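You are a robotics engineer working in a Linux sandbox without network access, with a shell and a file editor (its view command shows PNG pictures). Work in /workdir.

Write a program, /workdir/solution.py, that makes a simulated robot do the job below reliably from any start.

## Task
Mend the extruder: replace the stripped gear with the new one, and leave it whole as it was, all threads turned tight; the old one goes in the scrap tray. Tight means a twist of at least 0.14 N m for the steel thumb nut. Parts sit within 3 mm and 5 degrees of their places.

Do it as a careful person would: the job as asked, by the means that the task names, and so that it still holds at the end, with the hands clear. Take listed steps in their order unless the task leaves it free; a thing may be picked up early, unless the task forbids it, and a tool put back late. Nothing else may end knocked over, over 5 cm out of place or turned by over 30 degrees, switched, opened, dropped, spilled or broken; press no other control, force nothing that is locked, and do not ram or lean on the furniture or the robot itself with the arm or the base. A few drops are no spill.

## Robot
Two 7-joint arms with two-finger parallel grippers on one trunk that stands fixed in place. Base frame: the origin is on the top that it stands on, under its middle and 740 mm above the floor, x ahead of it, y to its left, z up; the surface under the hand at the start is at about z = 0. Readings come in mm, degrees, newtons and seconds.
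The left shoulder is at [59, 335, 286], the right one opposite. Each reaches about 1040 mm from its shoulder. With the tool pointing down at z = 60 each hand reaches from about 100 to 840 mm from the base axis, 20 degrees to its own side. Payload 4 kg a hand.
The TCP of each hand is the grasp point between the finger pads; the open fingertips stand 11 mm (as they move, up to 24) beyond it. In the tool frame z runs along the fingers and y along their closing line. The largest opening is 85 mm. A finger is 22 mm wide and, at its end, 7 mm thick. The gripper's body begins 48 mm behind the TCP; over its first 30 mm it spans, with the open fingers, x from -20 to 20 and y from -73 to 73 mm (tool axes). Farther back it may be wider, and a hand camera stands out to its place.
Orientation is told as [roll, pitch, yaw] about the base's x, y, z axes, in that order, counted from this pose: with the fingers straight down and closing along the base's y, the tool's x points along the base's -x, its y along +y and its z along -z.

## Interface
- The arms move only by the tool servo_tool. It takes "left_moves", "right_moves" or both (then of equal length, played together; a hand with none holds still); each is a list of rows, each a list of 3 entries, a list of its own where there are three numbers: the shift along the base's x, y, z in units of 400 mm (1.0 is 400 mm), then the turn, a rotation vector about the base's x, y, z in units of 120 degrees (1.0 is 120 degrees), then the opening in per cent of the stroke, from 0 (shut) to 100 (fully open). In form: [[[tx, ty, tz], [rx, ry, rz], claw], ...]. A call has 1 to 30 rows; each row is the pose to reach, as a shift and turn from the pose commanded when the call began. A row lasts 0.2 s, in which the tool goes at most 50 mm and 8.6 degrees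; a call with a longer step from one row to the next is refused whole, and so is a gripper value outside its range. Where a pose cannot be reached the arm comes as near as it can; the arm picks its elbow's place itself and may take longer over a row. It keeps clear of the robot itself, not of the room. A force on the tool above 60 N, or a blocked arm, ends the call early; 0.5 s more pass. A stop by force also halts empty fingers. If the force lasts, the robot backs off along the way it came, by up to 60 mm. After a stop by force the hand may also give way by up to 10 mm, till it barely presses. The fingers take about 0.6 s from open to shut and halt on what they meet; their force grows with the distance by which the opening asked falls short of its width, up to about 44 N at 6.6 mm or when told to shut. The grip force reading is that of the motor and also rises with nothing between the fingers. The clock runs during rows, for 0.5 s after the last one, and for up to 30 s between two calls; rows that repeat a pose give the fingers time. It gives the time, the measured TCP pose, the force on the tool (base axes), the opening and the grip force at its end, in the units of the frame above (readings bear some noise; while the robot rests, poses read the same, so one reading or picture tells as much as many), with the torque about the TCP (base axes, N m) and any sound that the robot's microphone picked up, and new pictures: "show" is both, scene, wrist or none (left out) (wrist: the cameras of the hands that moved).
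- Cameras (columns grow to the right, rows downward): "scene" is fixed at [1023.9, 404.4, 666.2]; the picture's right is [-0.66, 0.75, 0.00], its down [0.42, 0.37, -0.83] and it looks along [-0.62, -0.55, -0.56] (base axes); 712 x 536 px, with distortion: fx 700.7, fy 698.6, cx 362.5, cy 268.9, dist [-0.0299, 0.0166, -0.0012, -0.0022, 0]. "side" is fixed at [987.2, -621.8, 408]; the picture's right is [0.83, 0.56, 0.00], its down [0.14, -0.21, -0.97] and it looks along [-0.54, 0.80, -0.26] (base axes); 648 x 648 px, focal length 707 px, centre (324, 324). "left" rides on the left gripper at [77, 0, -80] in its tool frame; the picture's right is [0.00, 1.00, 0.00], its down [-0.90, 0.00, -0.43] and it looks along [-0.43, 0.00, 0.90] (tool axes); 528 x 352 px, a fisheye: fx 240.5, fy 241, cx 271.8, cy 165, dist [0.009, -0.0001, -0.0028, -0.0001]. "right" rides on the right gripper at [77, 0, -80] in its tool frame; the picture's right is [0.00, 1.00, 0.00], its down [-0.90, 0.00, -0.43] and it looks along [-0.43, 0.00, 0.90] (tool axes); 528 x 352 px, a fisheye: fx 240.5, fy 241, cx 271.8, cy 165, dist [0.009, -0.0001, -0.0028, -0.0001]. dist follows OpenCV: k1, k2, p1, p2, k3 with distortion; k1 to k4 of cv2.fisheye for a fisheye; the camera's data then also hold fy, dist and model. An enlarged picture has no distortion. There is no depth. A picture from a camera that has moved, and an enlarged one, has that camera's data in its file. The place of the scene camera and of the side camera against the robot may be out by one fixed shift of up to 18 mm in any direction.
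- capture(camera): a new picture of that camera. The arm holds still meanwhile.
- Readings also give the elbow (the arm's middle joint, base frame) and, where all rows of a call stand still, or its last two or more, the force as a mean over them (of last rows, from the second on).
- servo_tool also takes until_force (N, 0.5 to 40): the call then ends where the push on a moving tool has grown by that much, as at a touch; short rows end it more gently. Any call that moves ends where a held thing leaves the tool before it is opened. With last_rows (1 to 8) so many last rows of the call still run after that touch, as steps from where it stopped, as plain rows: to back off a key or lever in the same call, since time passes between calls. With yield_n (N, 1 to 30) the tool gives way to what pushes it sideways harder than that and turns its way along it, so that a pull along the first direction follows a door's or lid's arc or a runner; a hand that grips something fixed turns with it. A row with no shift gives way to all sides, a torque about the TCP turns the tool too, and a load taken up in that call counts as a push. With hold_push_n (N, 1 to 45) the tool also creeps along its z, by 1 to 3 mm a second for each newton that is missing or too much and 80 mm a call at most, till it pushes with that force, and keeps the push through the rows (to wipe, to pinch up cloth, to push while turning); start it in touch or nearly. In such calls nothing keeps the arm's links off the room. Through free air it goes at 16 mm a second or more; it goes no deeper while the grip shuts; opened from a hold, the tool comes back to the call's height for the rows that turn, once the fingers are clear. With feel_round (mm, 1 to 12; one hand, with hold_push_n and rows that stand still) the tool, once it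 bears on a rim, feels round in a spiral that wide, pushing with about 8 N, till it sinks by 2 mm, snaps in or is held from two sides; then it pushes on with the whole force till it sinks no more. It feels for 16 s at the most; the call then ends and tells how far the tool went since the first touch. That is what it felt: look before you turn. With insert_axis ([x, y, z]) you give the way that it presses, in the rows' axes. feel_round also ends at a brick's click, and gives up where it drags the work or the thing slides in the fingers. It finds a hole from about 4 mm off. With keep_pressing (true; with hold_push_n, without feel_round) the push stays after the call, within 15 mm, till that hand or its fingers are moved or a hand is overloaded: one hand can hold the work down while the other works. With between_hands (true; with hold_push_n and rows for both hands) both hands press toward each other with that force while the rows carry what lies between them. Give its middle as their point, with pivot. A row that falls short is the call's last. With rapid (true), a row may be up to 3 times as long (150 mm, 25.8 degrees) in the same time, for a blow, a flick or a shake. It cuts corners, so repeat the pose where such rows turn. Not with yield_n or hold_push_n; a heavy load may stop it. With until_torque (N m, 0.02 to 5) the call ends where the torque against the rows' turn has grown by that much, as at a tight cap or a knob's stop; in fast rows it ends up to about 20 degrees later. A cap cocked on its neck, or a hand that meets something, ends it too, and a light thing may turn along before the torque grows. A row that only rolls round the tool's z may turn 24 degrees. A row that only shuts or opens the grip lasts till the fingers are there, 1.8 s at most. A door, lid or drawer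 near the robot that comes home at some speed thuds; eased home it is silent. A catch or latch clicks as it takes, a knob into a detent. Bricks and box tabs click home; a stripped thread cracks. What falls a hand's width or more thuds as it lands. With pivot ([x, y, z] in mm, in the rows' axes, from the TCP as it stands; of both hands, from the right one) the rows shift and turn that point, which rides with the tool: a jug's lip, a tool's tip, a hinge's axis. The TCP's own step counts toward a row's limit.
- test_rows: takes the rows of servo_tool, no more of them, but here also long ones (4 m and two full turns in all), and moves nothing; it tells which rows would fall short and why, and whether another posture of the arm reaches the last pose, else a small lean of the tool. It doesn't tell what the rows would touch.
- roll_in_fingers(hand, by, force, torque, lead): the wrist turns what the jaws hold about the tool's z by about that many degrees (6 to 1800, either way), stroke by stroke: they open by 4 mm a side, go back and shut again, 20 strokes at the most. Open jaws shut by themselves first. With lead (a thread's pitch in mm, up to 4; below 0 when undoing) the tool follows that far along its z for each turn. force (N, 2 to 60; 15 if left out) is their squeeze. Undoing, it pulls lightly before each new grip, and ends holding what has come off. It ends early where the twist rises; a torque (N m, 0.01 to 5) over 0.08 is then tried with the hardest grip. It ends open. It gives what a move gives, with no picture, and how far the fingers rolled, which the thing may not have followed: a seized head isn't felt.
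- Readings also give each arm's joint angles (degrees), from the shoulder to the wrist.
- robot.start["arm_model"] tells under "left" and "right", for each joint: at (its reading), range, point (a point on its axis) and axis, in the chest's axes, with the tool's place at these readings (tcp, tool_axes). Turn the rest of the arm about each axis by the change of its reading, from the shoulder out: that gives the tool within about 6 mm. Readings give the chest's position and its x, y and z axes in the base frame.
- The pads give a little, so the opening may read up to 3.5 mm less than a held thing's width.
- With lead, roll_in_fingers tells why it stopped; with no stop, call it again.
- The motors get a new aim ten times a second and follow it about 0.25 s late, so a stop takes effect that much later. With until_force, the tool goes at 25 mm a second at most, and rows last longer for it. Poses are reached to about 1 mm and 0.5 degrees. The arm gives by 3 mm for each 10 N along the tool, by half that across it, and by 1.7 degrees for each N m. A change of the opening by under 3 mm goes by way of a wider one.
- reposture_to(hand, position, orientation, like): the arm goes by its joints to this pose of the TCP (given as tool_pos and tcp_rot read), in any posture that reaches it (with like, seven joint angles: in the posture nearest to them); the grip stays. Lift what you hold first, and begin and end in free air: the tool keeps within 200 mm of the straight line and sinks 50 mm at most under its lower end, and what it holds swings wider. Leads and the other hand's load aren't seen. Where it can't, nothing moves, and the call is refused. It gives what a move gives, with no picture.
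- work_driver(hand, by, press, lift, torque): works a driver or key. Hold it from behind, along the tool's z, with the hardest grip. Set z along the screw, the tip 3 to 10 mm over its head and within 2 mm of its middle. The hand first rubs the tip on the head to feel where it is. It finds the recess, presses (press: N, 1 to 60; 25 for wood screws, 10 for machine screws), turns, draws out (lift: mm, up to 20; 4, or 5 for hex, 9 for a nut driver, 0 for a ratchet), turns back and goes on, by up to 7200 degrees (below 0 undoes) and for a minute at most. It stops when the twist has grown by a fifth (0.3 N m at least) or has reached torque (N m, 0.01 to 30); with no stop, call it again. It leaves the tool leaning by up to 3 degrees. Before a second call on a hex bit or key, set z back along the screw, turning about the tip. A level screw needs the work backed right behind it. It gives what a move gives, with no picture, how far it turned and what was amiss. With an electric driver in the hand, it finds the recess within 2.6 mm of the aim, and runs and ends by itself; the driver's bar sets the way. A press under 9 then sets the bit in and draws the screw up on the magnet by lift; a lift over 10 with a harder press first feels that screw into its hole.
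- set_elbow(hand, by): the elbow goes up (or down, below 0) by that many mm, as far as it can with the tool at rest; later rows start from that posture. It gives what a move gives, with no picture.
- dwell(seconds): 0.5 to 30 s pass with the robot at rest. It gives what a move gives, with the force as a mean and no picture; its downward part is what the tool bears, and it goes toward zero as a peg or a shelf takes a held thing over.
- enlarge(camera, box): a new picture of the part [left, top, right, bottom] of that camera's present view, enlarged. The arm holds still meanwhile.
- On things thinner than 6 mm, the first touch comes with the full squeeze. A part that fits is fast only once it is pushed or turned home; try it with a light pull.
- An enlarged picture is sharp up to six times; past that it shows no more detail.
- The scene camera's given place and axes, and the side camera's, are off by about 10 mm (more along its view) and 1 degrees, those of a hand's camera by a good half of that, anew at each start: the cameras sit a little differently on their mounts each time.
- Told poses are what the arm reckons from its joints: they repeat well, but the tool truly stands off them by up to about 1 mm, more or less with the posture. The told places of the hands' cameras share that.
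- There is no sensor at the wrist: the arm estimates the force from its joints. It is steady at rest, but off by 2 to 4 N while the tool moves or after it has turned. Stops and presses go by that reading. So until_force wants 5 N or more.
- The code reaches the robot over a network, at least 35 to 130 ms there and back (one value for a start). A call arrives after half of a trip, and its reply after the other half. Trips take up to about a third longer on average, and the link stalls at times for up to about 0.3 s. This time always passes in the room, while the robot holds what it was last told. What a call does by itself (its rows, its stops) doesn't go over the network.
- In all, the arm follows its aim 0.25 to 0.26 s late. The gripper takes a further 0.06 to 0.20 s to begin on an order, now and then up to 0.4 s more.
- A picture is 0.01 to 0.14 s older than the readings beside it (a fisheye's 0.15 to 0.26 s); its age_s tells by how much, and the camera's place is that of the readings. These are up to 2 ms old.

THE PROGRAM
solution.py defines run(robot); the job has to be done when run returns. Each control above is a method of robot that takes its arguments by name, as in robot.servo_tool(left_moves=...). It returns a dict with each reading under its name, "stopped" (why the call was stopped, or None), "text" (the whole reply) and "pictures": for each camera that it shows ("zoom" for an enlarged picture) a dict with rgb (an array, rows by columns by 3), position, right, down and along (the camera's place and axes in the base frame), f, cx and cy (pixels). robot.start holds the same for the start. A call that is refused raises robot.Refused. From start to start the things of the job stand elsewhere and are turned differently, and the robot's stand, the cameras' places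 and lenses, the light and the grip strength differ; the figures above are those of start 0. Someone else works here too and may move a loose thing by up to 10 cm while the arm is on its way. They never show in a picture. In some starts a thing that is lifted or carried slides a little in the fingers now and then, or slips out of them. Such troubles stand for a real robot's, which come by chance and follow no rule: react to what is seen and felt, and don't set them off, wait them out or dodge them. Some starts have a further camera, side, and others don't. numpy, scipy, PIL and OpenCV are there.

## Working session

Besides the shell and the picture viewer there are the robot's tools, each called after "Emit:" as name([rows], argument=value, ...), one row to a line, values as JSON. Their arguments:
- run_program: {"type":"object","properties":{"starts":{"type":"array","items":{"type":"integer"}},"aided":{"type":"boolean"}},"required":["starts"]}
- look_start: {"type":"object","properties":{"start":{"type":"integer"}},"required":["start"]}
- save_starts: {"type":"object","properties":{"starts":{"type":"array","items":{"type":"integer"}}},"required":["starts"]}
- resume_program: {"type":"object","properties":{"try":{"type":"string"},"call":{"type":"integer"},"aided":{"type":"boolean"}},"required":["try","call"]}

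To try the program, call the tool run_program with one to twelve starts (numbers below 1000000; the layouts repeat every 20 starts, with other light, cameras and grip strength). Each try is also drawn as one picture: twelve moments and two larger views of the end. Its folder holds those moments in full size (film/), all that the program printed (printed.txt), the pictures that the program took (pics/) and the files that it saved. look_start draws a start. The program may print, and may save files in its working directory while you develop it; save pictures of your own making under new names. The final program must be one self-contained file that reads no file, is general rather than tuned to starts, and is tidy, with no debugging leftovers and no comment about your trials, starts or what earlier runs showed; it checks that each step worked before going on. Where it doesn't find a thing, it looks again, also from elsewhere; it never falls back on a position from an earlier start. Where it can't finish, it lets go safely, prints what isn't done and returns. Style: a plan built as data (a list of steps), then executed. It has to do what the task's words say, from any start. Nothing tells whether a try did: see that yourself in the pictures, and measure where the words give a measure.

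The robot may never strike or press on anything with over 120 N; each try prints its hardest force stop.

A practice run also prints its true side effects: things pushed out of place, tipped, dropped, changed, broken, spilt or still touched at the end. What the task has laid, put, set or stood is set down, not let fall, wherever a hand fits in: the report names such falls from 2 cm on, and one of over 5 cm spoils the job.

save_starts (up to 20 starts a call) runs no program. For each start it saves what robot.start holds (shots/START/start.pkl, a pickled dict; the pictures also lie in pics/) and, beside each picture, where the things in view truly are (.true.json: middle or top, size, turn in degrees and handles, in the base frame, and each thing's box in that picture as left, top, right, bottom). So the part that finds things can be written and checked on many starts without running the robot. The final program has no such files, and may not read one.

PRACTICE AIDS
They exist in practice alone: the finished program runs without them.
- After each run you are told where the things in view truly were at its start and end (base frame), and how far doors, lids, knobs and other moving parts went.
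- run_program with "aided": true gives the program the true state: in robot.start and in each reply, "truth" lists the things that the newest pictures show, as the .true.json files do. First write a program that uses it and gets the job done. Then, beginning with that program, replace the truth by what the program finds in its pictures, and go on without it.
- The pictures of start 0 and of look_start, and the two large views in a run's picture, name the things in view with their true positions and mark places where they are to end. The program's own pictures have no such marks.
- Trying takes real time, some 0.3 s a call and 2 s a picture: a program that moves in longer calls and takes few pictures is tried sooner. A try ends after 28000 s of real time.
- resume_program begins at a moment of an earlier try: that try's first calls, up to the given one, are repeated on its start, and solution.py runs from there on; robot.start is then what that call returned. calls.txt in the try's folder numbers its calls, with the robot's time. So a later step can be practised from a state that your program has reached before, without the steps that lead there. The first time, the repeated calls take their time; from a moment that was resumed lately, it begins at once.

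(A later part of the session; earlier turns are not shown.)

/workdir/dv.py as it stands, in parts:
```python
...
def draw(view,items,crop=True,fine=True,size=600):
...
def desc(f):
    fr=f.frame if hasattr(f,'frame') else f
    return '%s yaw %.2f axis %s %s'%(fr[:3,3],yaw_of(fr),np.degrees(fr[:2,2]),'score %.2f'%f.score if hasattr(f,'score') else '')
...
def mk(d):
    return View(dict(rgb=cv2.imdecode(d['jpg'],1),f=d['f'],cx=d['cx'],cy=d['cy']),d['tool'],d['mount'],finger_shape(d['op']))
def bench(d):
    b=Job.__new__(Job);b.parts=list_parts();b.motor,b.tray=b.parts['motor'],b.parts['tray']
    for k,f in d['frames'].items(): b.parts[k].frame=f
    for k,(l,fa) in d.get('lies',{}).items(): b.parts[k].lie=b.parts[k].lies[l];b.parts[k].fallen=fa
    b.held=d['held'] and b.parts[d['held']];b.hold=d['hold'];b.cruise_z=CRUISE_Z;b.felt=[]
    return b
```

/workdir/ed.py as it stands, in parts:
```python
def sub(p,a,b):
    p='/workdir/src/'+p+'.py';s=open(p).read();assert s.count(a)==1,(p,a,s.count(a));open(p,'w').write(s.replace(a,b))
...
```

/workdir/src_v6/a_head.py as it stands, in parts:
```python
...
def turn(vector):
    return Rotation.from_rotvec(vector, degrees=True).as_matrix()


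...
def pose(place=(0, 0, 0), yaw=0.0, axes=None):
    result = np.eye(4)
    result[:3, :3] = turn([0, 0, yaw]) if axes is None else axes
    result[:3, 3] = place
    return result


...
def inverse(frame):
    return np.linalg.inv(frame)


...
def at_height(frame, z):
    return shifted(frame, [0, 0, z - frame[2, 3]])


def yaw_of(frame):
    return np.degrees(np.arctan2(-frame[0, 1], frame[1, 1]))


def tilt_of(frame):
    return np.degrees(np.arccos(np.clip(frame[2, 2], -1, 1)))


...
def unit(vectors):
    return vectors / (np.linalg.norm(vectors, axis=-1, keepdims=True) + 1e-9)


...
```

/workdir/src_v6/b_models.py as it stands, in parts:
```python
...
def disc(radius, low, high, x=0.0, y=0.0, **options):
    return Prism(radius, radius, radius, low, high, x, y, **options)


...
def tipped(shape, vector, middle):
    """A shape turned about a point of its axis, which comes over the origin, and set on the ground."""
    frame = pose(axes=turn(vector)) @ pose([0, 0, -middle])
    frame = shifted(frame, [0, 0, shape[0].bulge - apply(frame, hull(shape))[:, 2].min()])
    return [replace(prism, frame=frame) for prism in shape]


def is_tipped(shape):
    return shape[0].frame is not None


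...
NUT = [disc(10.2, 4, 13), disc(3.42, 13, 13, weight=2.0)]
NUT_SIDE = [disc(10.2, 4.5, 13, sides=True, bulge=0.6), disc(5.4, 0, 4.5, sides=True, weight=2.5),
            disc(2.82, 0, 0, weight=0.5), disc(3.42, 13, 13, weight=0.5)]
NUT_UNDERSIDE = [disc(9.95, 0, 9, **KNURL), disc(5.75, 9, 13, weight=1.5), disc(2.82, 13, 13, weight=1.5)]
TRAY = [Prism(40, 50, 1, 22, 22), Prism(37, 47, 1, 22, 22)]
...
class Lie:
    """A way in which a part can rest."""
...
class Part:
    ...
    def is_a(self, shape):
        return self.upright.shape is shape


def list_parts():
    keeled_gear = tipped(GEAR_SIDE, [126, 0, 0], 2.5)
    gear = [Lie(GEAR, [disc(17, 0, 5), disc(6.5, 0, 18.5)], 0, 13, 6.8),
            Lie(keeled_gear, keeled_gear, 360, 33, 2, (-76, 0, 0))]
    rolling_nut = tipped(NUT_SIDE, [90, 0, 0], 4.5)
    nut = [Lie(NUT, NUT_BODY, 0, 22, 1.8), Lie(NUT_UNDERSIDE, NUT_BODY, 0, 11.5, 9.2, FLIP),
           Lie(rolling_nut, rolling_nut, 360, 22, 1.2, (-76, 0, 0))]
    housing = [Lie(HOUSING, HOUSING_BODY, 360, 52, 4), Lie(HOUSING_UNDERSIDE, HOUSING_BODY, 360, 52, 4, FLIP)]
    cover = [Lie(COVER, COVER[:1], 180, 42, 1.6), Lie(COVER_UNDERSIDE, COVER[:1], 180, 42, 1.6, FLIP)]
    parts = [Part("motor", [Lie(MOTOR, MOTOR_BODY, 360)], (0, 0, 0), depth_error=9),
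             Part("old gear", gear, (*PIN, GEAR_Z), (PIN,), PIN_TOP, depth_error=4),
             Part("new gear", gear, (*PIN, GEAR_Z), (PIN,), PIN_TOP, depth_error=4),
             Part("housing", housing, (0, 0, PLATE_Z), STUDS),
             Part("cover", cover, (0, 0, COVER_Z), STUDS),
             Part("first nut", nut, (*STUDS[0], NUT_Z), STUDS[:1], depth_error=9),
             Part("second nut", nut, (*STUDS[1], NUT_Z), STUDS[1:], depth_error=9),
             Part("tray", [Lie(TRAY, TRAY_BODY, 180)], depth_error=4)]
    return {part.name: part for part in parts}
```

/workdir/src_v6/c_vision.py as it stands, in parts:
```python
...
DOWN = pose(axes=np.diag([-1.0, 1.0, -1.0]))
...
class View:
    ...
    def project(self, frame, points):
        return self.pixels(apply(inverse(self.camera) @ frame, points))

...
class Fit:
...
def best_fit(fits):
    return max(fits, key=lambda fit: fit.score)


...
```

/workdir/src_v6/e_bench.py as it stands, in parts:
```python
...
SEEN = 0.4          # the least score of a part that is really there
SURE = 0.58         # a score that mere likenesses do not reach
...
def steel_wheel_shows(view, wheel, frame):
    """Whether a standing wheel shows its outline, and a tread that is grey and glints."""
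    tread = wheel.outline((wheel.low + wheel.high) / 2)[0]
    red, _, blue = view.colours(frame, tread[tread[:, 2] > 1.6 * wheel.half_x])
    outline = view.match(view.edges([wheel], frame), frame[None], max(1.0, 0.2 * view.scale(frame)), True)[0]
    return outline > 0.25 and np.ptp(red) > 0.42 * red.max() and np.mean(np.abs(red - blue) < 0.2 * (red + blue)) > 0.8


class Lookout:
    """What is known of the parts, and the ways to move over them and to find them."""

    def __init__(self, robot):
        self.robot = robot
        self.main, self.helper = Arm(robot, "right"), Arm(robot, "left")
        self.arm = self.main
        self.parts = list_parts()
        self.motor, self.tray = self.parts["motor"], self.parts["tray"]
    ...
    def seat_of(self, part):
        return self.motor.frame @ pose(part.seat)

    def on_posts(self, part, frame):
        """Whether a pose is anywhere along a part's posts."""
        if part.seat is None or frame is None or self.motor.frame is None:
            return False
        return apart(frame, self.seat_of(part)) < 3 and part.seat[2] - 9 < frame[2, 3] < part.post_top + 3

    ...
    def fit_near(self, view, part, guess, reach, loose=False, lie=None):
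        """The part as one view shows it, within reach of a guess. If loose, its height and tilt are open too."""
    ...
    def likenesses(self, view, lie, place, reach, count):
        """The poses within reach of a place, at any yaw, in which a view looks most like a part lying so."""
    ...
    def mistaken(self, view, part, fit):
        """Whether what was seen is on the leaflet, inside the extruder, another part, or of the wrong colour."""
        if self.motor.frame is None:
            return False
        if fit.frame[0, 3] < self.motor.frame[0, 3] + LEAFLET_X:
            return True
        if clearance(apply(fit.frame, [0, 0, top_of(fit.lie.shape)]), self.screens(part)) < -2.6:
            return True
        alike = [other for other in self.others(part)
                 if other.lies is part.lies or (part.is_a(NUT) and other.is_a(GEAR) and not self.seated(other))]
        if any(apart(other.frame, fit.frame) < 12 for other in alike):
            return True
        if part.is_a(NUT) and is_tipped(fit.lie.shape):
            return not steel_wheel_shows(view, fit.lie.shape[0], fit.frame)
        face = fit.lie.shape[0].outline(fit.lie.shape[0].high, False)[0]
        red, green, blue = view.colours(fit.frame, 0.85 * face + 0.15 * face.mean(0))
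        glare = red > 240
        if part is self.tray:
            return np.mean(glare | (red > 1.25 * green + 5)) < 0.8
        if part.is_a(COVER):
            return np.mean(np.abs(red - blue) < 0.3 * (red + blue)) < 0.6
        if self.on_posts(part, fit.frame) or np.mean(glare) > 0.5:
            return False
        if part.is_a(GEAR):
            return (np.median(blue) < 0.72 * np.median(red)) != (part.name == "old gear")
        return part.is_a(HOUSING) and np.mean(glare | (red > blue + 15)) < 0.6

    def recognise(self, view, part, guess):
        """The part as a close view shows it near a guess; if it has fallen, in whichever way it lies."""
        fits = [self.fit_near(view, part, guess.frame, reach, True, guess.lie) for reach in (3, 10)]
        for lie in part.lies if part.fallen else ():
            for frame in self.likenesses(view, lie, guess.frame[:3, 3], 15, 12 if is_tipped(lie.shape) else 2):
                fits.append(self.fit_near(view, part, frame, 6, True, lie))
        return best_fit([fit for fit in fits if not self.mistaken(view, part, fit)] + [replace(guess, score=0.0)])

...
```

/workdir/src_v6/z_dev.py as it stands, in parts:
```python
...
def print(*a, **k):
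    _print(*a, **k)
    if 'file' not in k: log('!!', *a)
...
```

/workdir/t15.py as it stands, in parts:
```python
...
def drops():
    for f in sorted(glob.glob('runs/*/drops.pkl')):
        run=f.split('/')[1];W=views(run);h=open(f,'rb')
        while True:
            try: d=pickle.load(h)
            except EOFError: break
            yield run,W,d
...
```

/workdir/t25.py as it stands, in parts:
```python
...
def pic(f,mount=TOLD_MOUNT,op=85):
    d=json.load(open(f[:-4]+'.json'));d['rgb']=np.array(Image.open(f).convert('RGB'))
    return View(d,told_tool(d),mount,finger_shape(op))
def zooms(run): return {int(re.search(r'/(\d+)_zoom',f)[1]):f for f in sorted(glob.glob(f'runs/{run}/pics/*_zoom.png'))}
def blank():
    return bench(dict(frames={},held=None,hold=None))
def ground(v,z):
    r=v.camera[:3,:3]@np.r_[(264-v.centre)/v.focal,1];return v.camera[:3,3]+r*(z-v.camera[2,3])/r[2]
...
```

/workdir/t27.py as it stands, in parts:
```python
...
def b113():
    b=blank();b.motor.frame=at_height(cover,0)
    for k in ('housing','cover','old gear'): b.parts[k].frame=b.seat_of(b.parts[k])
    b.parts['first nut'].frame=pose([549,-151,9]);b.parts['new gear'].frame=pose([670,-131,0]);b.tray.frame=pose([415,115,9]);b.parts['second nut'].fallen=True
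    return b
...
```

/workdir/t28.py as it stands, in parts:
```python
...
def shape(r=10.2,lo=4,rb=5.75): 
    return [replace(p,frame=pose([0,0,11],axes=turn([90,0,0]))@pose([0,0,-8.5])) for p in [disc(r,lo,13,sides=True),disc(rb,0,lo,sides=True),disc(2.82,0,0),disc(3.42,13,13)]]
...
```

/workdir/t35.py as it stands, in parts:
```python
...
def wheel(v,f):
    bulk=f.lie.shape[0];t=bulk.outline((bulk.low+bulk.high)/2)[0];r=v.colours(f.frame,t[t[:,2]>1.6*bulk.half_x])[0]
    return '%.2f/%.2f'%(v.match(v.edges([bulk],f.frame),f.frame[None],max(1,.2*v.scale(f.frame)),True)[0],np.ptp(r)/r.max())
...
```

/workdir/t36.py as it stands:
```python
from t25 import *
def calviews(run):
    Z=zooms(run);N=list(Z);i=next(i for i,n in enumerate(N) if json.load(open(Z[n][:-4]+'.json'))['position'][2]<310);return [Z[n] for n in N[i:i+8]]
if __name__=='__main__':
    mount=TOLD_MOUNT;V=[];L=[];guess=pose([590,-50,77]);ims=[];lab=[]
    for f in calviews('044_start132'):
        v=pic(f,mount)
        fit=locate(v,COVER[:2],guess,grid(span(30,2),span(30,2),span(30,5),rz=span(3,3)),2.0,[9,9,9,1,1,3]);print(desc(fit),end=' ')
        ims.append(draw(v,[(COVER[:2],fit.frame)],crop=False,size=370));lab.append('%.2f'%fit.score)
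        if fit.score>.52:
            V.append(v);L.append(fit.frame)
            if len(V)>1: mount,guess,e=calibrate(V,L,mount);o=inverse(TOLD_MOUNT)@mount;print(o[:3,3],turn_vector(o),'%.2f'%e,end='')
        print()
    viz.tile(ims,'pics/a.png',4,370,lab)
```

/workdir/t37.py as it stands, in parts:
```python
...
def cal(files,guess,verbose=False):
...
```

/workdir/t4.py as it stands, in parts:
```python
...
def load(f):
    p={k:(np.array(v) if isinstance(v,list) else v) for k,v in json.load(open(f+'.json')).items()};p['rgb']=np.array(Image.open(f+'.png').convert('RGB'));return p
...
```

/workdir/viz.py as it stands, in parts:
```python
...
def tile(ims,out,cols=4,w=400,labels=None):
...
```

```bash
cd /workdir && sed -n 377,462p src/e_bench.py; sed -n 502,540p src/e_bench.py; sed -n 101,160p src/f_job.py; cat t30.py; sed -n 1,30p t27.py; sed -n 1,25p t15.py
```

```text
    def holding(self):
        return self.held is not None and abs(self.arm.opening - self.held.lie.width) < 4

    def check_held(self):
        if not self.holding():
            raise Trouble(f"the {self.held.name} has slipped out of the fingers")

    def slid(self):
        """Look at the held part. Tells whether it has moved in the fingers."""
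        part, shape = self.held, self.held.lie.shape
        self.check_held()
        view = self.look_at(part, self.arm.tool @ self.hold, 8)
        expected = view.tool @ self.hold
        pivot = pose(part.top(expected), axes=view.tool[:3, :3])
        sunk = locate(view, shape, expected, grid(z=span(12, 0.4)), 0.5, [0.02, 0.3, 3, 0, 0, 0.5], pivot)
        aside = locate(view, shape, expected, grid(span(9, 0.5), z=span(9, 0.5)), 0.6, [2, 0.3, 2, 0, 0, 0.5], pivot)
        changes = grid(span(9, 0.75), z=span(9, 0.75), ry=span(21, 1.5 if part.lie.period else 3))
        askew = locate(view, shape, expected, changes, 0.8, [2, 0.3, 2, 0, 3, 1], pivot)
        handicaps = [(sunk, 0), (aside, 0.06), (askew, 0.25 if part.is_a(NUT) else 0.12)]
        fit, _ = max(handicaps, key=lambda pair: pair[0].score - pair[1])
        if fit.score < 0.7 * SEEN:
            raise Trouble(f"the {part.name} cannot be made out in the fingers")
        if np.abs(apply(fit.frame, hull(shape)) - apply(expected, hull(shape))).max() < 1.2:
            return False
        self.hold = inverse(view.tool) @ fit.frame
        return True

    def let_go(self):
        part = self.held
        part.frame = self.arm.tool @ self.hold
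        self.arm.grip(part.lie.width + FINGER_ROOM)
        self.held = None
        self.arm.slide(self.arm.aim @ pose([0, 0, -top_of(part.lie.shape)]), 10)
        self.rise()

    def put_down(self, places, gap):
        """Set the held part down at the easiest of some poses, feeling the way over the last gap."""
        part, floor = self.held, places[0][2, 3]
        points = self.load_points(part.lie.width)
        short = np.inf
        for angle in range(0, 30, 4):
            tools = [self.arm.leaned(place @ inverse(self.hold), angle, place[:3, 3]) for place in places]
            tools = [shifted(tool, [0, 0, floor - apply(tool, points)[:, 2].min()]) for tool in tools]
            number = self.easiest(tools, part.lie.width + FINGER_ROOM, self.solids(part))
            if number is not None:
                self.travel(tools[number])
                self.arm.move(shifted(tools[number], [0, 0, gap]), 25)
                short = self.feel(tools[number], 3, 4)
                self.check_held()
                break
        if short > 10:
            self.felt.append(([disc(15, 0, 20)], pose(places[0][:3, 3])))
            raise Trouble(f"something is in the way of the {part.name}")
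        self.let_go()
        part.frame = pose([*part.frame[:2, 3], floor], yaw_of(part.frame))

    def level_pose(self, place, hand_yaw):
        """The held part's pose, level at a place, for a yaw of the hand."""
        return pose(place, yaw_of(self.arm.pose_at(place, hand_yaw) @ self.hold))

    def free_place(self, lie, solids, arms):
        """The nearest pose on the board with room for a part, and for the hand across it."""
        outline, grip = hull(lie.body), lie.grip(WORK_YAW * self.main.mirror)
        points = np.vstack([outline, apply(grip, hand_points(lie.width + FINGER_ROOM))])
        middles = np.array([[*frame[:2, 3], BOARD_Z] for _, frame in solids])
        offsets = sorted(grid(span(120, 10), span(210, 10), [BOARD_Z])[:, :3], key=np.linalg.norm)
        for room, yaw, offset in itertools.product((15, 10, 5), (0, 90, -90), offsets):
            place = pose(self.motor.frame[:3, 3] + offset, yaw)
            if (BOARD.distance(apply(inverse(self.motor.frame) @ place, outline)).max() < -5
                    and all(arm.reaches(at_height(place, CRUISE_Z + 20) @ grip) for arm in arms)
                    and not self.in_tray(place) and clearance(middles, [(lie.body, place)]) > room + 10
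                    and clearance(apply(place, points), solids) > room
                    and clearance(apply(place, points), self.leaflet()) > 4):
                return place
        raise Trouble("there is no free place on the board")

    def berth(self, part):
        """A free place for a part that leaves room for the larger ones still to come off."""
        solids = self.solids(part) + self.felt
        for larger in (self.parts["housing"], self.parts["cover"]):
            if larger.lie.width > part.upright.width and self.seated(larger):
                across = Prism(larger.lie.width / 2 + 22, 12, 1, 0, 30)
                solids.append((larger.lie.body + [across], self.free_place(larger.lie, solids, [self.main])))
        return self.free_place(part.upright, solids, [self.main] + [self.helper] * (part.lie.righting == FLIP))


    def lay_aside(self, berth):
        """Set the held part down at a free place: upright, or else so that it can be righted from there."""
        part = self.held
        if part.lie.righting == FLIP:
            self.turn_over()
        yaws = WORK_YAW + yaw_of(berth) + np.arange(0, 360, 180 if part.upright.period else 30)
        places = [self.level_pose(berth[:3, 3], yaw) for yaw in yaws]
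        if tilt_of(DOWN @ self.hold) > 25:
            places = [place @ pose(axes=turn(part.lie.righting)) for place in places]
        elif is_tipped(part.lie.shape):
            places = [place for place in places if self.easiest_grip(part, place, part.lie.grips()[0])] or places
        self.put_down(places, 22)
        self.dismiss_helper()

    def free_hand(self):
        """After trouble: set down what is still held, and bring the hand up."""
        part = self.held
        if part is not None:
            frame = self.arm.tool @ self.hold
            over_posts = apart(frame, self.seat_of(part)) < 3
            if not self.holding():
                floor = (THREAD_START_Z if part.is_a(NUT) else part.seat[2]) if over_posts else BOARD_Z
                self.held, part.fallen, part.frame = None, True, pose([*frame[:2, 3], floor], yaw_of(frame))
            elif over_posts and frame[2, 3] < part.post_top - 1:
                self.let_go()
            else:
                self.rise()
                self.lay_aside(self.berth(part))
        self.rise()
        self.dismiss_helper()

    def abandon(self):
        """The last resort: lower what is held till it touches, wherever that is, and let go."""
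        if self.holding():
            self.feel(shifted(self.raised(at_height(self.arm.aim, 0)), [0, 0, -self.cruise_z]), 4)
            self.let_go()


    def take(self, part):
        """Get a measured part into the hand, from the extruder or wherever it lies. Tells whether it sits square."""
        built_in = part.lie is part.upright and self.on_posts(part, part.frame)
        square = self.pick(part)
        if built_in:
            if part.is_a(NUT):
                self.unscrew(part)
            self.draw_off(part)
        return square and not built_in

    def lies_ready(self, part):
        return part.lie is part.upright and part.frame[2, 3] < BOARD_Z + 1 and tilt_of(part.frame) < 3

    def take_off(self, part):
        """Bring a part from the extruder, or from wherever it has got to, to lie upright on the board."""
        if part is self.deck()[0]:
            self.find_deck()
        else:
            self.find(part)
        for _ in range(3):
            if not self.lies_ready(part):
                berth = self.berth(part)
                self.take(part)
                self.lay_aside(berth)
                self.find(part)
        if not self.lies_ready(part):
            raise Trouble(f"the {part.name} does not lie right")
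        part.fallen = False

    def scrap(self, gear):
        self.find(self.tray)
        self.find(gear)
        if gear.fallen or not self.in_tray(gear.frame):
            gear.fallen = False
            if gear.lie is not gear.upright:
                self.take_off(gear)
            self.take(gear)
            self.find(self.tray)
            inward = np.clip((inverse(self.tray.frame) @ self.motor.frame)[:2, 3] / 8, [-5, -12], [5, 12])
            place = apply(self.tray.frame, [*inward, TRAY_FLOOR])
            self.put_down([self.level_pose(place, yaw) for yaw in range(-270, 1, 15)], 28)
            self.find(self.tray)
            self.find(gear)
            if not self.in_tray(gear.frame):
                raise Trouble(f"the {gear.name} is not in the tray")

    def find_posts(self, part):
        """The pose in which a part fits on its posts, as they are seen now."""
        self.find_deck()
        shape = PIN_POST if part.is_a(GEAR) else STUD_POST
        guesses = [self.motor.frame @ pose([*post, 0]) for post in part.posts]
        view = self.arm.look([apply(guess, [0, 0, part.post_top]) for guess in guesses], 12)
        changes, around = grid(span(3, 0.25), span(3, 0.25)), self.screens(self.motor)
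        fits = [locate(view, shape, guess, changes, 0.4, [2, 2, 0, 0, 0, 0], around=around) for guess in guesses]
        places = [fit.frame[:2, 3] for fit in fits]
        seen, built = complex(*(places[-1] - places[0])), complex(*np.subtract(part.posts[-1], part.posts[0]))
        if min(fit.score for fit in fits) < 0.7 * SEEN or abs(abs(seen) - abs(built)) > 1.2:
            return self.seat_of(part)
        return pose([*np.mean(places, axis=0), part.seat[2]], np.angle(seen * built.conjugate(), deg=True))

from t27 import *
from multiprocessing import Pool
cv2.setNumThreads(1)
POS=[c for c in cases() if c[0] in (308,314,320,328,357,359,363,366,537,544,550,558,566,591,678,682,755,798,827,864,145,148,151,154)]
Z=zooms('039_start113');NEG=[];WIDE=[]
for n,f in Z.items():
    if n<299: continue
    v=pic(f,mount,35);u=v.project(pose(),[[619,-2,20]])[0];c=ground(v,20)-[0,0,11]
    if v.focal>800 and not (abs(u-264)<300).all() and c[0]>330 and (n<370 or n>536): NEG.append((n,v,b113(),'second nut',c))
    if v.focal<800 and n<370 and (abs(u-264)<255).all() and abs(c[:2]-[620,-1]).max()<130: WIDE.append((n,v,b113(),'second nut',c))
OLD=[]
for i,(run,W,d) in enumerate(drops()):
    if i in (1,2,4,5,8,9,10,11,15,22,26):
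        for n in d['zoom']+d['close'][::2]:
            b=bench(W[n]);b.parts[d['name']].fallen=True;OLD.append((i,mk(W[n]),b,d['name'],np.r_[d['truth']['centre'][:2],max(0,d['truth']['foot_top_z'][0]) if i!=8 else 9]))
W=views('041_start113')
for n in (148,227,272,297,298,300,304):
    b=bench(W[n]);b.parts['second nut'].fallen=True;POS.append((n,mk(W[n]),b,'second nut',np.array([609.5,-53,9])))
NEG=NEG[1::6]+NEG[2::6];OLD=OLD[::3];WIDE=[]
def one(a):
    n,v,b,name,c=(POS,NEG,OLD)[a[0]][a[1]];p=b.parts[name];f=b.recognise(v,p,Fit(pose(c),1,p.lies[0]));v.fields.clear();return n,p.lies.index(f.lie),int(100*f.score),apart(f.frame,pose(c))
def wide(i):
    n,v,b,name,c=WIDE[i];p=b.parts[name];t=time.time()
    F=[b.fit_near(v,p,g,2,lie=l) for l in p.lies for g in b.likenesses(v,l,c,130,8)];F=[f for f in F if f.score>.2 and not b.mistaken(v,p,f)];o=[]
    while F and len(o)<5:
        g=best_fit(F);F=[f for f in F if apart(f.frame,g.frame)>8];o.append('L%d %d%s'%(p.lies.index(g.lie),100*g.score,'*' if apart(g.frame,pose([620,-1,0]))<12 else ''))
    return n,o,'%.0fs'%(time.time()-t)
if __name__=='__main__':
  class pool: map=staticmethod(lambda f,a:list(map(f,a)))
  if 1:
    print('pos',' '.join('L%d:%d%s'%(l,s,'X'*int(e>5.2)) for n,l,s,e in pool.map(one,[(0,i) for i in range(len(POS))])))
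    print('neg',len(NEG),' '.join('%d:L%d:%d'%(n,l,s) for n,l,s,e in sorted(pool.map(one,[(1,i) for i in range(len(NEG))]),key=lambda x:-x[2])[:14]))
    print('old',' '.join('%d:L%d:%d'%(n,l,s) for n,l,s,e in pool.map(one,[(2,i) for i in range(len(OLD))])))
    for r in pool.map(wide,range(len(WIDE))): print(*r)
from t25 import *
from t15 import drops
mount,cover=pickle.load(open('cal113.pkl','rb'))
def b113():
    b=blank();b.motor.frame=at_height(cover,0)
    for k in ('housing','cover','old gear'): b.parts[k].frame=b.seat_of(b.parts[k])
    b.parts['first nut'].frame=pose([549,-151,9]);b.parts['new gear'].frame=pose([670,-131,0]);b.tray.frame=pose([415,115,9]);b.parts['second nut'].fallen=True
    return b
def cases():
    Z=zooms('039_start113')
    for n,f in Z.items():
        if n<299: continue
        v=pic(f,mount,35);u=v.project(pose(),[[619,-2,20]])[0]
        if v.focal>800 and (abs(u-264)<200).all(): yield n,v,b113(),'second nut',np.array([619,-2,9.])
    for i,(run,W,d) in enumerate(drops()):
        if i==23:
            for n in d['zoom']+d['close']:
                b=bench(W[n]);b.parts[d['name']].fallen=True
                yield n,mk(W[n]),b,d['name'],np.array(d['truth']['centre'])-[0,0,11]
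if __name__=='__main__':
    ims=[];lab=[]
    for n,v,b,name,c in cases():
        p=b.parts[name];S=[]
        for lie in p.lies: S.append(best_fit([b.fit_near(v,p,g,6,True,lie) for g in b.likenesses(v,lie,c,15,2)]))
        f=S[2];print(n,'%.2f %.2f'%(S[0].score,S[1].score),desc(f).replace('axis [0. 0.]',''),c,'sc %.1f'%v.scale(f.frame))
        ims.append(draw(v,[(f.lie.shape,f.frame)],size=250));lab.append('%d %.2f'%(n,f.score))
    k=np.unique(np.linspace(0,len(ims)-1,18).astype(int));viz.tile([ims[i] for i in k],'pics/a.png',6,250,[lab[i] for i in k])
from dv import *
def drops():
    for f in sorted(glob.glob('runs/*/drops.pkl')):
        run=f.split('/')[1];W=views(run);h=open(f,'rb')
        while True:
            try: d=pickle.load(h)
            except EOFError: break
            yield run,W,d
if __name__=='__main__':
    ims=[];lab=[]
    for i,(run,W,d) in enumerate(drops()):
        ims.append(cv2.imdecode(W[d['close'][2]]['jpg'],1));lab.append('%d %s t%d'%(i,d['name'],d['truth']['tilt']))
    viz.tile(ims,'pics/a.png',6,250,lab)
```

```bash
cd /workdir && cat dv.py | head -40; cat > t40.py <<'EOF'
from t37 import *
import os
RUN='047_start143'
if not os.path.exists('cal143.pkl'):
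    V,L,mount,g,e=cal(calviews(RUN),pose([540,50,77]));print(e);pickle.dump((mount,g),open('cal143.pkl','wb'))
mount,cover=pickle.load(open('cal143.pkl','rb'))
def b143():
    b=blank();b.motor.frame=at_height(cover,0)
    for k in ('housing','cover','old gear'): b.parts[k].frame=b.seat_of(b.parts[k])
    b.parts['first nut'].frame=pose([550,-120,9]);b.parts['new gear'].frame=pose([697,-70,0]);b.tray.frame=pose([515,185,9],14);b.parts['second nut'].fallen=True
    return b
def keeled_views():
    for n,f in zooms(RUN).items():
        if n<162: continue
        v=pic(f,mount,35);u=v.project(pose(),[[609,-131,18]])[0]
        if v.focal>800 and (abs(u-264)<170).all(): yield n,v
if __name__=='__main__':
    b=b143();p=b.parts['second nut'];c=np.array([609,-131,9.]);ims=[];lab=[]
    for n,v in list(keeled_views())[:12]:
        out=[]
        for tilt in (34,38,42):
            sh=tipped([disc(10.2,4.5,13,sides=False,bulge=.4),disc(3.42,13,13,weight=2)]+[disc(5.7,0,4.5,weight=0.01)],[tilt,0,0],6.7)
            lie=Lie(sh,sh,360,22,3,(-tilt,0,0))
            f=best_fit([b.fit_near(v,p,g,6,True,lie) for g in b.likenesses(v,lie,c,15,12)]);out.append(f)
        S=[best_fit([b.fit_near(v,p,g,6,True,lie) for g in b.likenesses(v,lie,c,15,2)]).score for lie in p.lies[:3]]
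        f=out[1];print(n,np.array(S),np.array([o.score for o in out]),desc(f),flush=True)
        ims.append(draw(v,[(f.lie.shape,f.frame)],size=370));lab.append('%d %.2f'%(n,f.score))
    viz.tile(ims,'pics/a.png',4,370,lab)
EOF
timeout 560 python t40.py
```

```text
import pickle,time,viz,glob
for f in ('a_head','b_models','c_vision','d_arm','e_bench','f_job'): exec(open(f'/workdir/src/{f}.py').read())
np.set_printoptions(precision=2,suppress=True,linewidth=200)
def draw(view,items,crop=True,fine=True,size=600):
    im=view.rgb.astype(np.uint8);pts=[view.project(fr,view.edges(sh,fr,fine)[0]) for sh,fr in items]
    allp=np.vstack(pts+[np.zeros((0,2))])
    if crop and len(allp)>3:
        c=(allp.min(0)+allp.max(0))/2;h=(allp.max(0)-allp.min(0)).max()*.6+8
    else: c=np.array([264,264]);h=264
    k=size/(2*h);M=np.array([[k,0,size/2-k*c[0]],[0,k,size/2-k*c[1]]])
    im=cv2.warpAffine(im,M,(size,size),flags=cv2.INTER_CUBIC)
    for p,col in zip(pts,[(0,255,0),(0,128,255),(255,0,255),(255,255,0)]*5):
        for q in p@M[:,:2].T+M[:,2]: cv2.circle(im,(int(q[0]*16),int(q[1]*16)),20,col,-1,cv2.LINE_AA,4)
    return im
def desc(f):
    fr=f.frame if hasattr(f,'frame') else f
    return '%s yaw %.2f axis %s %s'%(fr[:3,3],yaw_of(fr),np.degrees(fr[:2,2]),'score %.2f'%f.score if hasattr(f,'score') else '')
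def resid(view,shape,fr):
    out=[]
    for i,p in enumerate(shape):
        sh=[Prism(**dict(q.__dict__,weight=1.0*(j==i))) for j,q in enumerate(shape)]
        e=view.edges(sh,fr)
        if len(e[0])<5: out.append('-');continue
        f,n,t=view.trace(e,fr,0.7);u=view.project(fr,e[0])
        nn=np.cross(e[1],[0,0,1.]);vert=np.abs(e[1][:,2])>.9;nn[vert]=unit((e[0][vert]-[p.x,p.y,0])*[1,1,0])
        g=((view.project(fr,e[0]+.1*nn)-u)*n).sum(1)/.1;d=((f-u)*n).sum(1)/g;ok=t>.4*e[2]
        if ok.sum()<5: out.append('-');continue
        x=least_squares(lambda x:(d-x[0]-nn[:,:2]@x[1:])[ok],np.zeros(3),loss='cauchy',f_scale=.1).x
        out.append('%d:%s'%(i,x))
    return ' '.join(out)
def views(run):
    f=open(glob.glob(f'/workdir/runs/{run}/views.pkl')[0],'rb');out={}
    while True:
        try: d=pickle.load(f)
        except EOFError: return out
        out[d['n']]=d
def mk(d):
    return View(dict(rgb=cv2.imdecode(d['jpg'],1),f=d['f'],cx=d['cx'],cy=d['cy']),d['tool'],d['mount'],finger_shape(d['op']))
def bench(d):
    b=Job.__new__(Job);b.parts=list_parts();b.motor,b.tray=b.parts['motor'],b.parts['tray']
0.20172319510789485
163 [0.44 0.27 0.36] [0.69 0.68 0.69] [ 609.92 -131.03    5.51] yaw -104.52 axis [0. 0.] score 0.68
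171 [0.38 0.24 0.27] [0.66 0.66 0.66] [ 610.63 -129.11   -0.28] yaw -100.69 axis [0. 0.] score 0.66
175 [0.42 0.25 0.48] [0.76 0.76 0.73] [ 610.03 -132.35    3.99] yaw -97.40 axis [0. 0.] score 0.76
212 [0.29 0.21 0.34] [0.64 0.61 0.62] [ 612.17 -131.75   13.87] yaw -115.22 axis [0. 0.] score 0.61
219 [0.57 0.29 0.49] [0.87 0.8  0.79] [ 610.8  -132.9     6.28] yaw -109.70 axis [0. 0.] score 0.80
222 [0.59 0.35 0.32] [0.74 0.72 0.69] [ 609.34 -132.7    10.76] yaw -119.46 axis [0. 0.] score 0.72
391 [0.49 0.28 0.27] [0.68 0.69 0.67] [ 610.2  -130.77    7.68] yaw -101.07 axis [0. 0.] score 0.69
394 [0.3  0.23 0.31] [0.69 0.68 0.67] [ 609.91 -128.89    3.3 ] yaw -103.86 axis [0. 0.] score 0.68
398 [0.22 0.16 0.32] [0.59 0.56 0.47] [ 609.88 -129.93   10.43] yaw -109.70 axis [0. 0.] score 0.56
404 [0.53 0.28 0.28] [0.69 0.69 0.65] [ 610.13 -130.89    7.29] yaw -100.28 axis [0. 0.] score 0.69
407 [0.29 0.2  0.24] [0.69 0.69 0.67] [ 610.15 -127.63    0.76] yaw -100.97 axis [0. 0.] score 0.69
412 [0.4  0.15 0.33] [0.65 0.69 0.68] [ 609.23 -135.56    5.73] yaw -147.93 axis [0. 0.] score 0.69
```

View /workdir/pics/a.png

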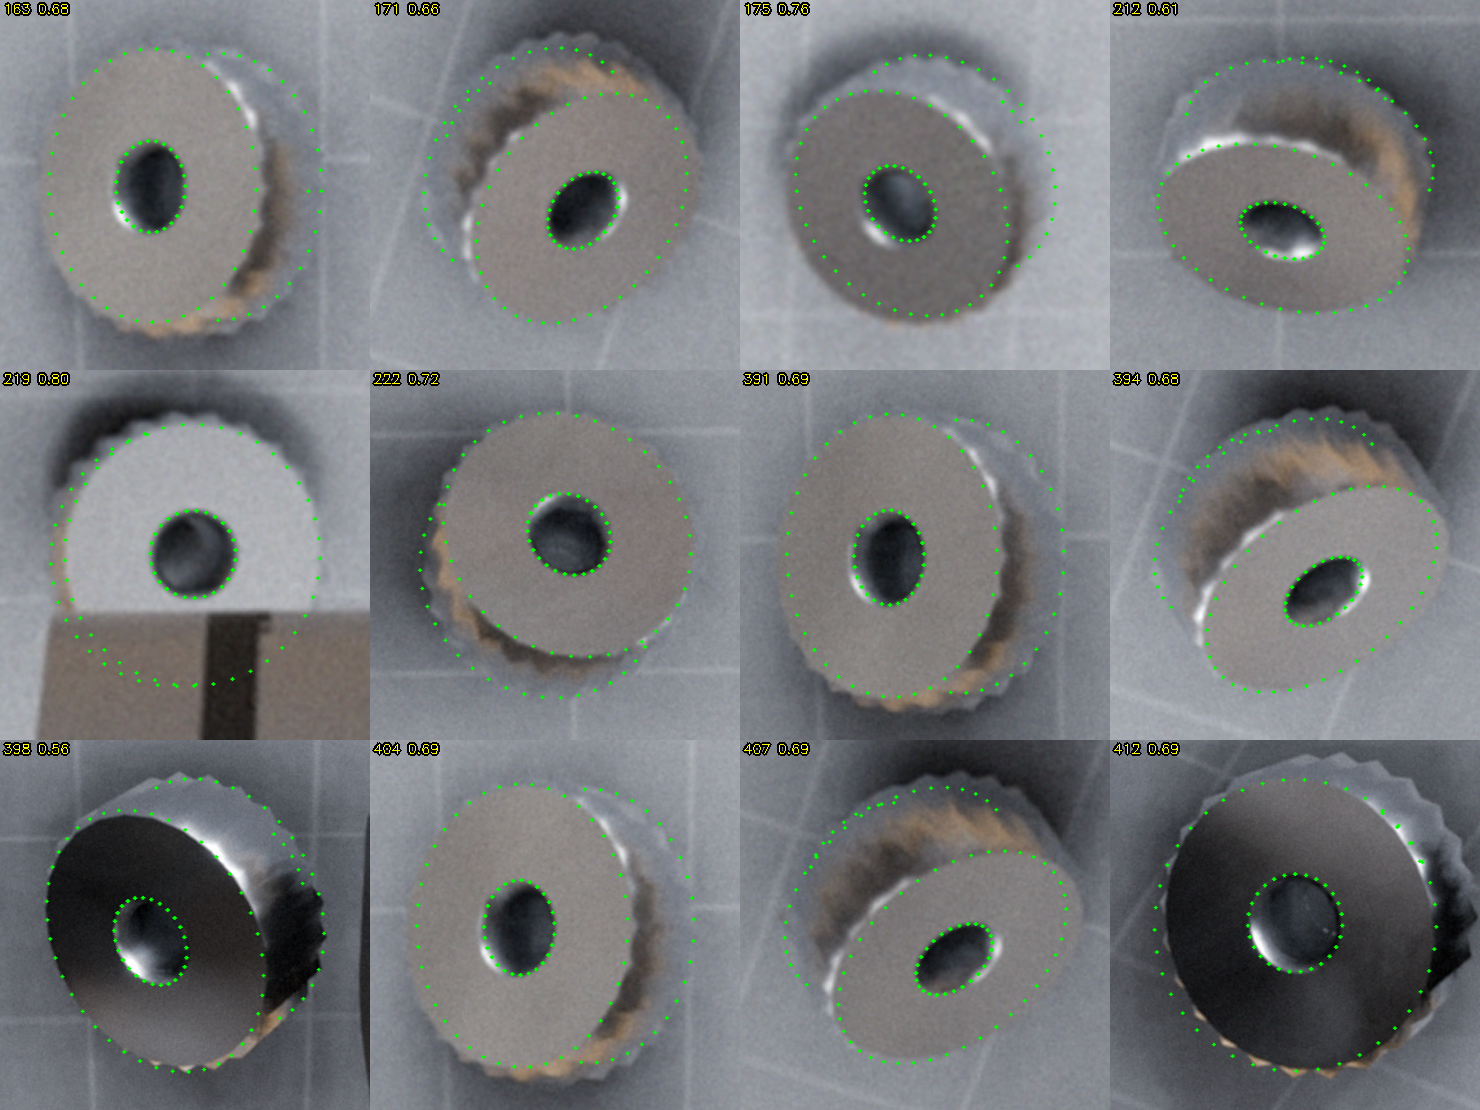

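```bash
cd /workdir && sed -n 162,262p src/f_job.py; cat > e.py <<'EOF'
from ed import *
sub('b_models','''NUT_UNDERSIDE = [''','''NUT_ASLANT = [disc(10.2, 4, 13), disc(5.7, 0, 4), disc(3.42, 13, 13, weight=0.8)]
NUT_UNDERSIDE = [''')
sub('b_models','''    rolling_nut = tipped(NUT_SIDE, [90, 0, 0], 4.5)
''','''    rolling_nut, keeled_nut = tipped(NUT_SIDE, [90, 0, 0], 4.5), tipped(NUT_ASLANT, [36, 0, 0], 6.7)
''')
sub('b_models','''           Lie(rolling_nut, rolling_nut, 360, 22, 1.2, (-76, 0, 0))]''','''           Lie(rolling_nut, rolling_nut, 360, 22, 1.2, (-76, 0, 0)),
           Lie(keeled_nut, keeled_nut, 360, 22, 3, (-36, 0, 0))]''')
sub('e_bench','''class Lookout:''','''def passes_for_level(view, face):
    """Whether a tilted round face has the outline that a level one would have in this view."""
    sight = unit(view.sight(face[:3, 3]))
    return face[:3, 2] @ (2 * sight[2] * sight - [0, 0, 1]) > 0.95


class Lookout:''')
sub('e_bench','''            return not steel_wheel_shows(view, fit.lie.shape[0], fit.frame)
''','''            wheel = fit.lie.shape[0]
            if tilt_of(wheel.frame) < 60:
                return passes_for_level(view, fit.frame @ wheel.frame)
            return not steel_wheel_shows(view, wheel, fit.frame)
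''')
EOF
python e.py; cat > t41.py <<'EOF'
from t40 import *
import t27,sys
from t15 import drops
def show(tag,it):
    out=[]
    for n,v,b,name,c in it:
        p=b.parts[name];S=[]
        for l in p.lies:
            F=[b.fit_near(v,p,g,6,True,l) for g in b.likenesses(v,l,c,15,12 if is_tipped(l.shape) else 2)]
            S.append(best_fit([f for f in F if not b.mistaken(v,p,f)]+[Fit(pose(c),0)]))
        out.append('%d:%s%s'%(n,'/'.join('%d'%(100*f.score) for f in S),'(y%.0f z%.0f)'%(yaw_of(S[3].frame),S[3].frame[2,3]) if tag=='pos' else ''))
    print(tag,' '.join(out),flush=True)
def pos():
    for n,v in keeled_views():
        if n<430: yield n,v,b143(),'second nut',np.array([609,-131,9.])
def neg():
    for n,f in zooms(RUN).items():
        v=pic(f,mount,35);u=v.project(pose(),[[609,-131,18]])[0]
        if 162<n<222 and v.focal>800 and not (abs(u-264)<300).all(): yield n,v,b143(),'second nut',ground(v,20)-[0,0,11]
    for n,f in list(zooms('039_start113').items())[::9]:
        v=pic(f,t27.mount,35);u=v.project(pose(),[[619,-2,20]])[0];c=ground(v,20)-[0,0,11]
        if n>299 and v.focal>800 and not (abs(u-264)<300).all() and c[0]>330 and (n<370 or n>536): yield n,v,t27.b113(),'second nut',c
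def old():
    for i,(run,W,d) in enumerate(drops()):
        if 'nut' in d['name'] and i in (1,2,4,5,8,9,10,11,15,22,23,26):
            for n in d['zoom'][:1]+d['close'][::3]:
                b=bench(W[n]);b.parts[d['name']].fallen=True;yield d['truth']['tilt'],mk(W[n]),b,d['name'],np.r_[d['truth']['centre'][:2],max(0,d['truth']['foot_top_z'][0]) if i!=8 else 9]
if __name__=='__main__':
    for k in sys.argv[1:]: show(k,globals()[k]())
EOF
timeout 570 python t41.py pos neg old
```

```text
        """Get a part into the hand so that it sits square. Tells the pose in which it fits on its posts."""
        if part.fallen or not self.lies_ready(part):
            self.take_off(part)
        for _ in range(3):
            target = self.find_posts(part)
            self.find(part)
            if self.take(part):
                return target if part.lie.period else self.level_pose(target[:3, 3], WORK_YAW)
            self.lay_aside(self.berth(part))
        raise Trouble(f"the {part.name} cannot be taken squarely")

    def lower_on(self, part, foot_z):
        """Fetch a part and lower it over its posts till it bears at a height. It stays in the fingers."""
        target = at_height(self.fetch(part), foot_z)
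        self.travel(target @ inverse(self.hold))
        for nudge in NUDGES:
            goal = shifted(target, [*nudge, 0])
            over = at_height(goal, part.post_top + 8)
            self.arm.move(over @ inverse(self.hold), 15)
            if self.slid():
                if part.is_a(NUT) or tilt_of(DOWN @ self.hold) > 3:
                    raise Trouble(f"the {part.name} no longer sits square in the fingers")
                self.arm.move(over @ inverse(self.hold), 5)
            short = self.feel(goal @ inverse(self.hold), 3, 5)
            self.check_held()
            if -3 < short < 1.4:
                return
            self.draw_off(part)
        raise Trouble(f"the {part.name} does not go on")

    def gauge(self, part):
        """Measure a part's height on its posts by the parallax between two views. Tells whether it is on them."""
        guess = pose([*self.seat_of(part)[:2, 3], part.frame[2, 3]], yaw_of(part.frame))
        places, slopes = [], []
        for yaw in (-180, 0):
            self.stand_over(part.top(guess), yaw, 10)
            view = self.look_at(part, guess, 8)
            fit = self.fit_near(view, part, guess, 7)
            if fit.score < (SURE if part.lie.period else SEEN):
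                part.fallen = True
                return False
            places.append(fit.frame[:3, 3])
            slopes.append(view.sight(part.top(fit.frame)))
        spread = slopes[0] - slopes[1]
        rise = (places[1] - places[0]) @ spread / (spread @ spread)
        part.frame = pose(np.mean(places, axis=0) + rise * np.mean(slopes, axis=0), yaw_of(fit.frame))
        part.fallen = not self.on_posts(part, part.frame)
        return not part.fallen

    def check_seat(self, part):
        if not (self.gauge(part) and self.seated(part)):
            raise Trouble(f"the {part.name} is not on its seat")

    def put_on(self, part):
        if not (self.on_posts(part, part.frame) and self.gauge(part) and self.seated(part)):
            self.lower_on(part, part.seat[2])
            self.let_go()
            self.check_seat(part)

    def screw_on(self, nut):
        """Run the nut down with a light grip that slips once it bears, and then tighten it by torque."""
        arm, width = self.arm, nut.upright.width
        if self.on_posts(nut, nut.frame) and self.gauge(nut):
            foot = nut.frame[2, 3]
            self.pick(nut)
        else:
            foot = THREAD_START_Z
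            self.lower_on(nut, foot)
        while foot > NUT_Z - 0.2:
            foot -= PITCH * abs(arm.yaw() - arm.clockwise) / 360
            arm.roll_to(arm.clockwise, max(foot, NUT_Z) - 0.5 - (arm.aim @ self.hold)[2, 3], claw=width - 4.5)
            self.hold = inverse(nut.lie.grip(0))
            arm.roll_to(arm.anticlockwise, max(foot, NUT_Z) - (arm.aim @ self.hold)[2, 3], claw=width + 9)
        tight = 0
        for _ in range(6):
            tight = tight + 1 if "torque asked for" in arm.twist(by=720, torque=TIGHT_TORQUE, lead=PITCH) else 0
            if tight == 2:
                break
        self.let_go()
        self.check_seat(nut)
        if tight < 2:
            raise Trouble(f"the {nut.name} does not get tight")

    def stand_clear(self):
        self.arm.claw = STROKE
        self.stand_over(self.motor.top(), WORK_YAW, 100, 150)


@dataclass(frozen=True)
class Step:
    aim: str
    action: str
    part: str = None


PLAN = [
    Step("find the extruder", "find_extruder"),
    Step("find the scrap tray", "find", "tray"),
    Step("find the new gear", "find", "new gear"),
    Step("undo the first thumb nut", "take_off", "first nut"),
    Step("undo the second thumb nut", "take_off", "second nut"),
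pos 163:43/26/0/58(y-116 z7) 171:37/24/0/56(y-99 z3) 175:41/25/38/66(y-107 z9) 212:28/21/34/60(y-114 z10) 219:56/28/41/71(y-103 z6) 222:58/35/0/62(y-124 z8) 391:48/27/0/58(y-113 z11) 394:30/22/0/62(y-110 z10) 398:22/15/32/60(y-107 z10) 404:52/27/0/61(y-112 z10) 407:29/20/0/59(y-111 z10) 412:40/15/37/62(y-110 z9) 418:46/28/0/61(y-113 z9) 421:30/22/0/62(y-111 z10) 425:42/14/32/59(y-108 z9)
neg 165:10/6/0/9 169:24/17/0/22 177:3/0/0/3 178:0/0/0/0 185:25/15/0/19 186:25/17/24/18 191:24/14/5/14 192:22/22/0/23 196:17/20/0/23 198:12/16/0/24 199:13/15/0/18 200:15/10/0/19 204:18/21/0/23 206:24/22/0/31 207:30/17/0/19 208:17/17/0/22 214:23/23/0/23 215:19/16/0/18 307:7/5/0/12 336:16/19/0/20 352:0/3/0/0 578:0/0/0/0 613:28/17/0/26 626:23/16/0/20 642:23/26/0/28 655:23/18/0/33 670:19/31/0/33 684:22/19/0/27 699:22/28/0/30 713:21/20/0/31 734:21/31/0/31 748:4/0/0/6 777:23/24/0/29 826:33/16/0/21 842:22/26/0/30 855:0/0/0/0
```

```bash
cd /workdir && sed -i 's/disc(5.7, 0, 4), disc(3.42, 13, 13, weight=0.8)\]/disc(5.7, 0, 4), disc(3.42, 13, 13, weight=1.2)]/' src/b_models.py; (OMP_NUM_THREADS=1 timeout 570 python t41.py old > o1.txt &) ; OMP_NUM_THREADS=1 timeout 570 python t41.py pos; sleep 60; cat o1.txt; uptime
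```

```text
pos 163:43/26/0/62(y-102 z5) 171:37/24/0/62(y-99 z2) 175:41/25/38/67(y-96 z6) 212:28/21/34/62(y-114 z10) 219:56/28/41/74(y-110 z7) 222:58/35/0/66(y-124 z9) 391:48/27/0/62(y-113 z11) 394:30/22/0/63(y-111 z11) 398:22/15/32/59(y-107 z10) 404:52/27/0/64(y-113 z10) 407:29/20/0/60(y-111 z10) 412:40/15/37/64(y-108 z9) 418:46/28/0/63(y-113 z9) 421:30/22/0/63(y-111 z10) 425:42/14/32/60(y-108 z9)
 18:59:06 up 15:46,  0 users,  load average: 1.84, 1.47, 0.96
```

```bash
cd /workdir && sed -n 464,501p src/e_bench.py; cat > e.py <<'EOF'
from ed import *
sub('e_bench','''        if tilt_of(DOWN @ self.hold) > 25:
            places = [place @ pose(axes=turn(part.lie.righting)) for place in places]
''','''        righting = pose(axes=turn(part.lie.righting))
        if tilt_of(righting @ inverse(self.hold) @ DOWN) < tilt_of(righting) / 2 + 10:
            places = [place @ righting for place in places]
''')
sub('e_bench','''        """The part as a close view shows it near a guess; if it has fallen, in whichever way it lies."""
        fits = [self.fit_near(view, part, guess.frame, reach, True, guess.lie) for reach in (3, 10)]
        for lie in part.lies if part.fallen else ():
''','''        """The part as a close view shows it near a guess; if it may have toppled, in whichever way it lies."""
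        fits = [self.fit_near(view, part, guess.frame, reach, True, guess.lie) for reach in (3, 10)]
        unsteady = part.is_a(NUT) and not self.on_posts(part, guess.frame)
        for lie in part.lies if part.fallen or (unsteady and 0.6 * SEEN < best_fit(fits).score < 1.15 * SURE) else ():
''')
EOF
python e.py; cat x5.py; sleep 120; cat o1.txt; sed -n 140,150p runs/047_start143/calls.txt; grep -n enlarge runs/047_start143/calls.txt | sed -n 30,36p
```

```text
        """A free place for a part that leaves room for the larger ones still to come off."""
        solids = self.solids(part) + self.felt
        for larger in (self.parts["housing"], self.parts["cover"]):
            if larger.lie.width > part.upright.width and self.seated(larger):
                across = Prism(larger.lie.width / 2 + 22, 12, 1, 0, 30)
                solids.append((larger.lie.body + [across], self.free_place(larger.lie, solids, [self.main])))
        return self.free_place(part.upright, solids, [self.main] + [self.helper] * (part.lie.righting == FLIP))

    def stand_by(self):
        self.stand_over(self.motor.top(), WORK_YAW, 0, 110)

    def dismiss_helper(self):
        if self.arm is self.helper:
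            self.helper.stow()
            self.arm = self.main
            self.stand_by()

    def turn_over(self):
        """Pass a part that is held by its underside to the other hand, which takes it by its top."""
        part, giver, taker = self.held, self.main, self.helper
        self.stand_by()
        lean = 90 + np.degrees(np.arcsin(self.hold[0, 2])) / 2
        giver.move(giver.pose_at([*self.motor.frame[:2, 3], MEETING_Z], WORK_YAW, [lean * giver.mirror, 0, 0]))
        frame = giver.tool @ self.hold @ pose([0, 0, top_of(part.lie.shape)], axes=turn(FLIP))
        _, across, tips = apply(inverse(frame) @ giver.tool, [0, 0, fingertip(part.lie.width)])
        if part.lie.period:
            beside = pose([0, across - np.copysign(31, across), 1])
        else:
            beside = pose([0, 0, tips + 2.2 - part.upright.grip_z])
        tools = [frame @ beside @ part.upright.grip(yaw) for yaw, _, _ in part.upright.grips()[0]]
        tool = min(tools, key=lambda tool: abs(taker.yaw_and_lean(tool)[0] - WORK_YAW))
        taker.claw = part.upright.width + FINGER_ROOM
        taker.move(tool @ pose([0, 0, -90]))
        taker.move(tool @ pose([0, 0, -30]), 20)
        taker.slide(tool, 4, until_force=2 * TOUCH)
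        taker.grip(0)
        if abs(taker.opening - part.upright.width) > 4:
            taker.grip(STROKE)

def run(robot):
    """resume 039_start113 at call 254: the second nut has fallen"""
    global JOB
    spy = Spy(robot); spy.start = pickle.load(open('/workdir/shots/113/start.pkl', 'rb'))
    JOB = job = Job(spy); job.cruise_z = CRUISE_Z; arm = job.arm; arm.claw = 0.0
    arm.mount, cover = pickle.load(open('/workdir/cal113.pkl', 'rb'))
    arm.picture_offset = np.mean([arm.read(robot.dwell(seconds=.5)) and arm.tool[:3, 3] for _ in range(4)], 0) - told_tool(robot.capture(camera='right')['pictures']['right'])[:3, 3]
    job.motor.frame = at_height(cover, 0)
    for k in ('housing', 'cover', 'old gear'): job.parts[k].frame = job.seat_of(job.parts[k])
    job.parts['first nut'].frame = pose([549, -151, 9]); job.parts['new gear'].frame = pose([670, -131, 0]); job.tray.frame = pose([415, 115, 9])
    p = job.parts['second nut']; p.fallen = True; p.frame = pose([540, 0, 9])
    log('STEP', 0)
    print(carry_out(job, PLAN[4]), desc(p.frame))
ATTEMPTS = 3
old 180:39/73/37/44 180:52/70/32/51 180:42/70/38/48 180:58/78/45/55 180:45/75/33/56 180:0/0/0/7 180:45/41/0/22 180:40/68/0/49 180:53/69/31/45 180:0/0/0/0 180:0/0/0/0 180:0/0/0/0 180:57/72/39/56 180:40/63/35/44 180:42/72/37/47 180:55/74/0/51 180:44/71/0/43 180:43/74/38/38 180:63/65/37/60 180:47/70/29/46 180:49/78/0/51 180:42/72/0/44 180:50/74/42/46 180:45/67/41/52 90:0/0/0/0 90:43/22/72/40 90:36/28/56/37
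140 413.6 s enlarge
141 417.3 s enlarge
142 421.2 s enlarge
143 425.2 s enlarge
144 429.2 s enlarge
145 434.4 s servo_tool
146 436.1 s servo_tool
147 436.2 s enlarge
148 449.1 s enlarge
149 452.6 s enlarge
150 459.2 s servo_tool
100:100 237.1 s enlarge
103:103 242.4 s enlarge
106:106 245.9 s enlarge
129:129 352.0 s enlarge
130:130 365.6 s enlarge
131:131 368.6 s enlarge
134:134 375.8 s enlarge
```

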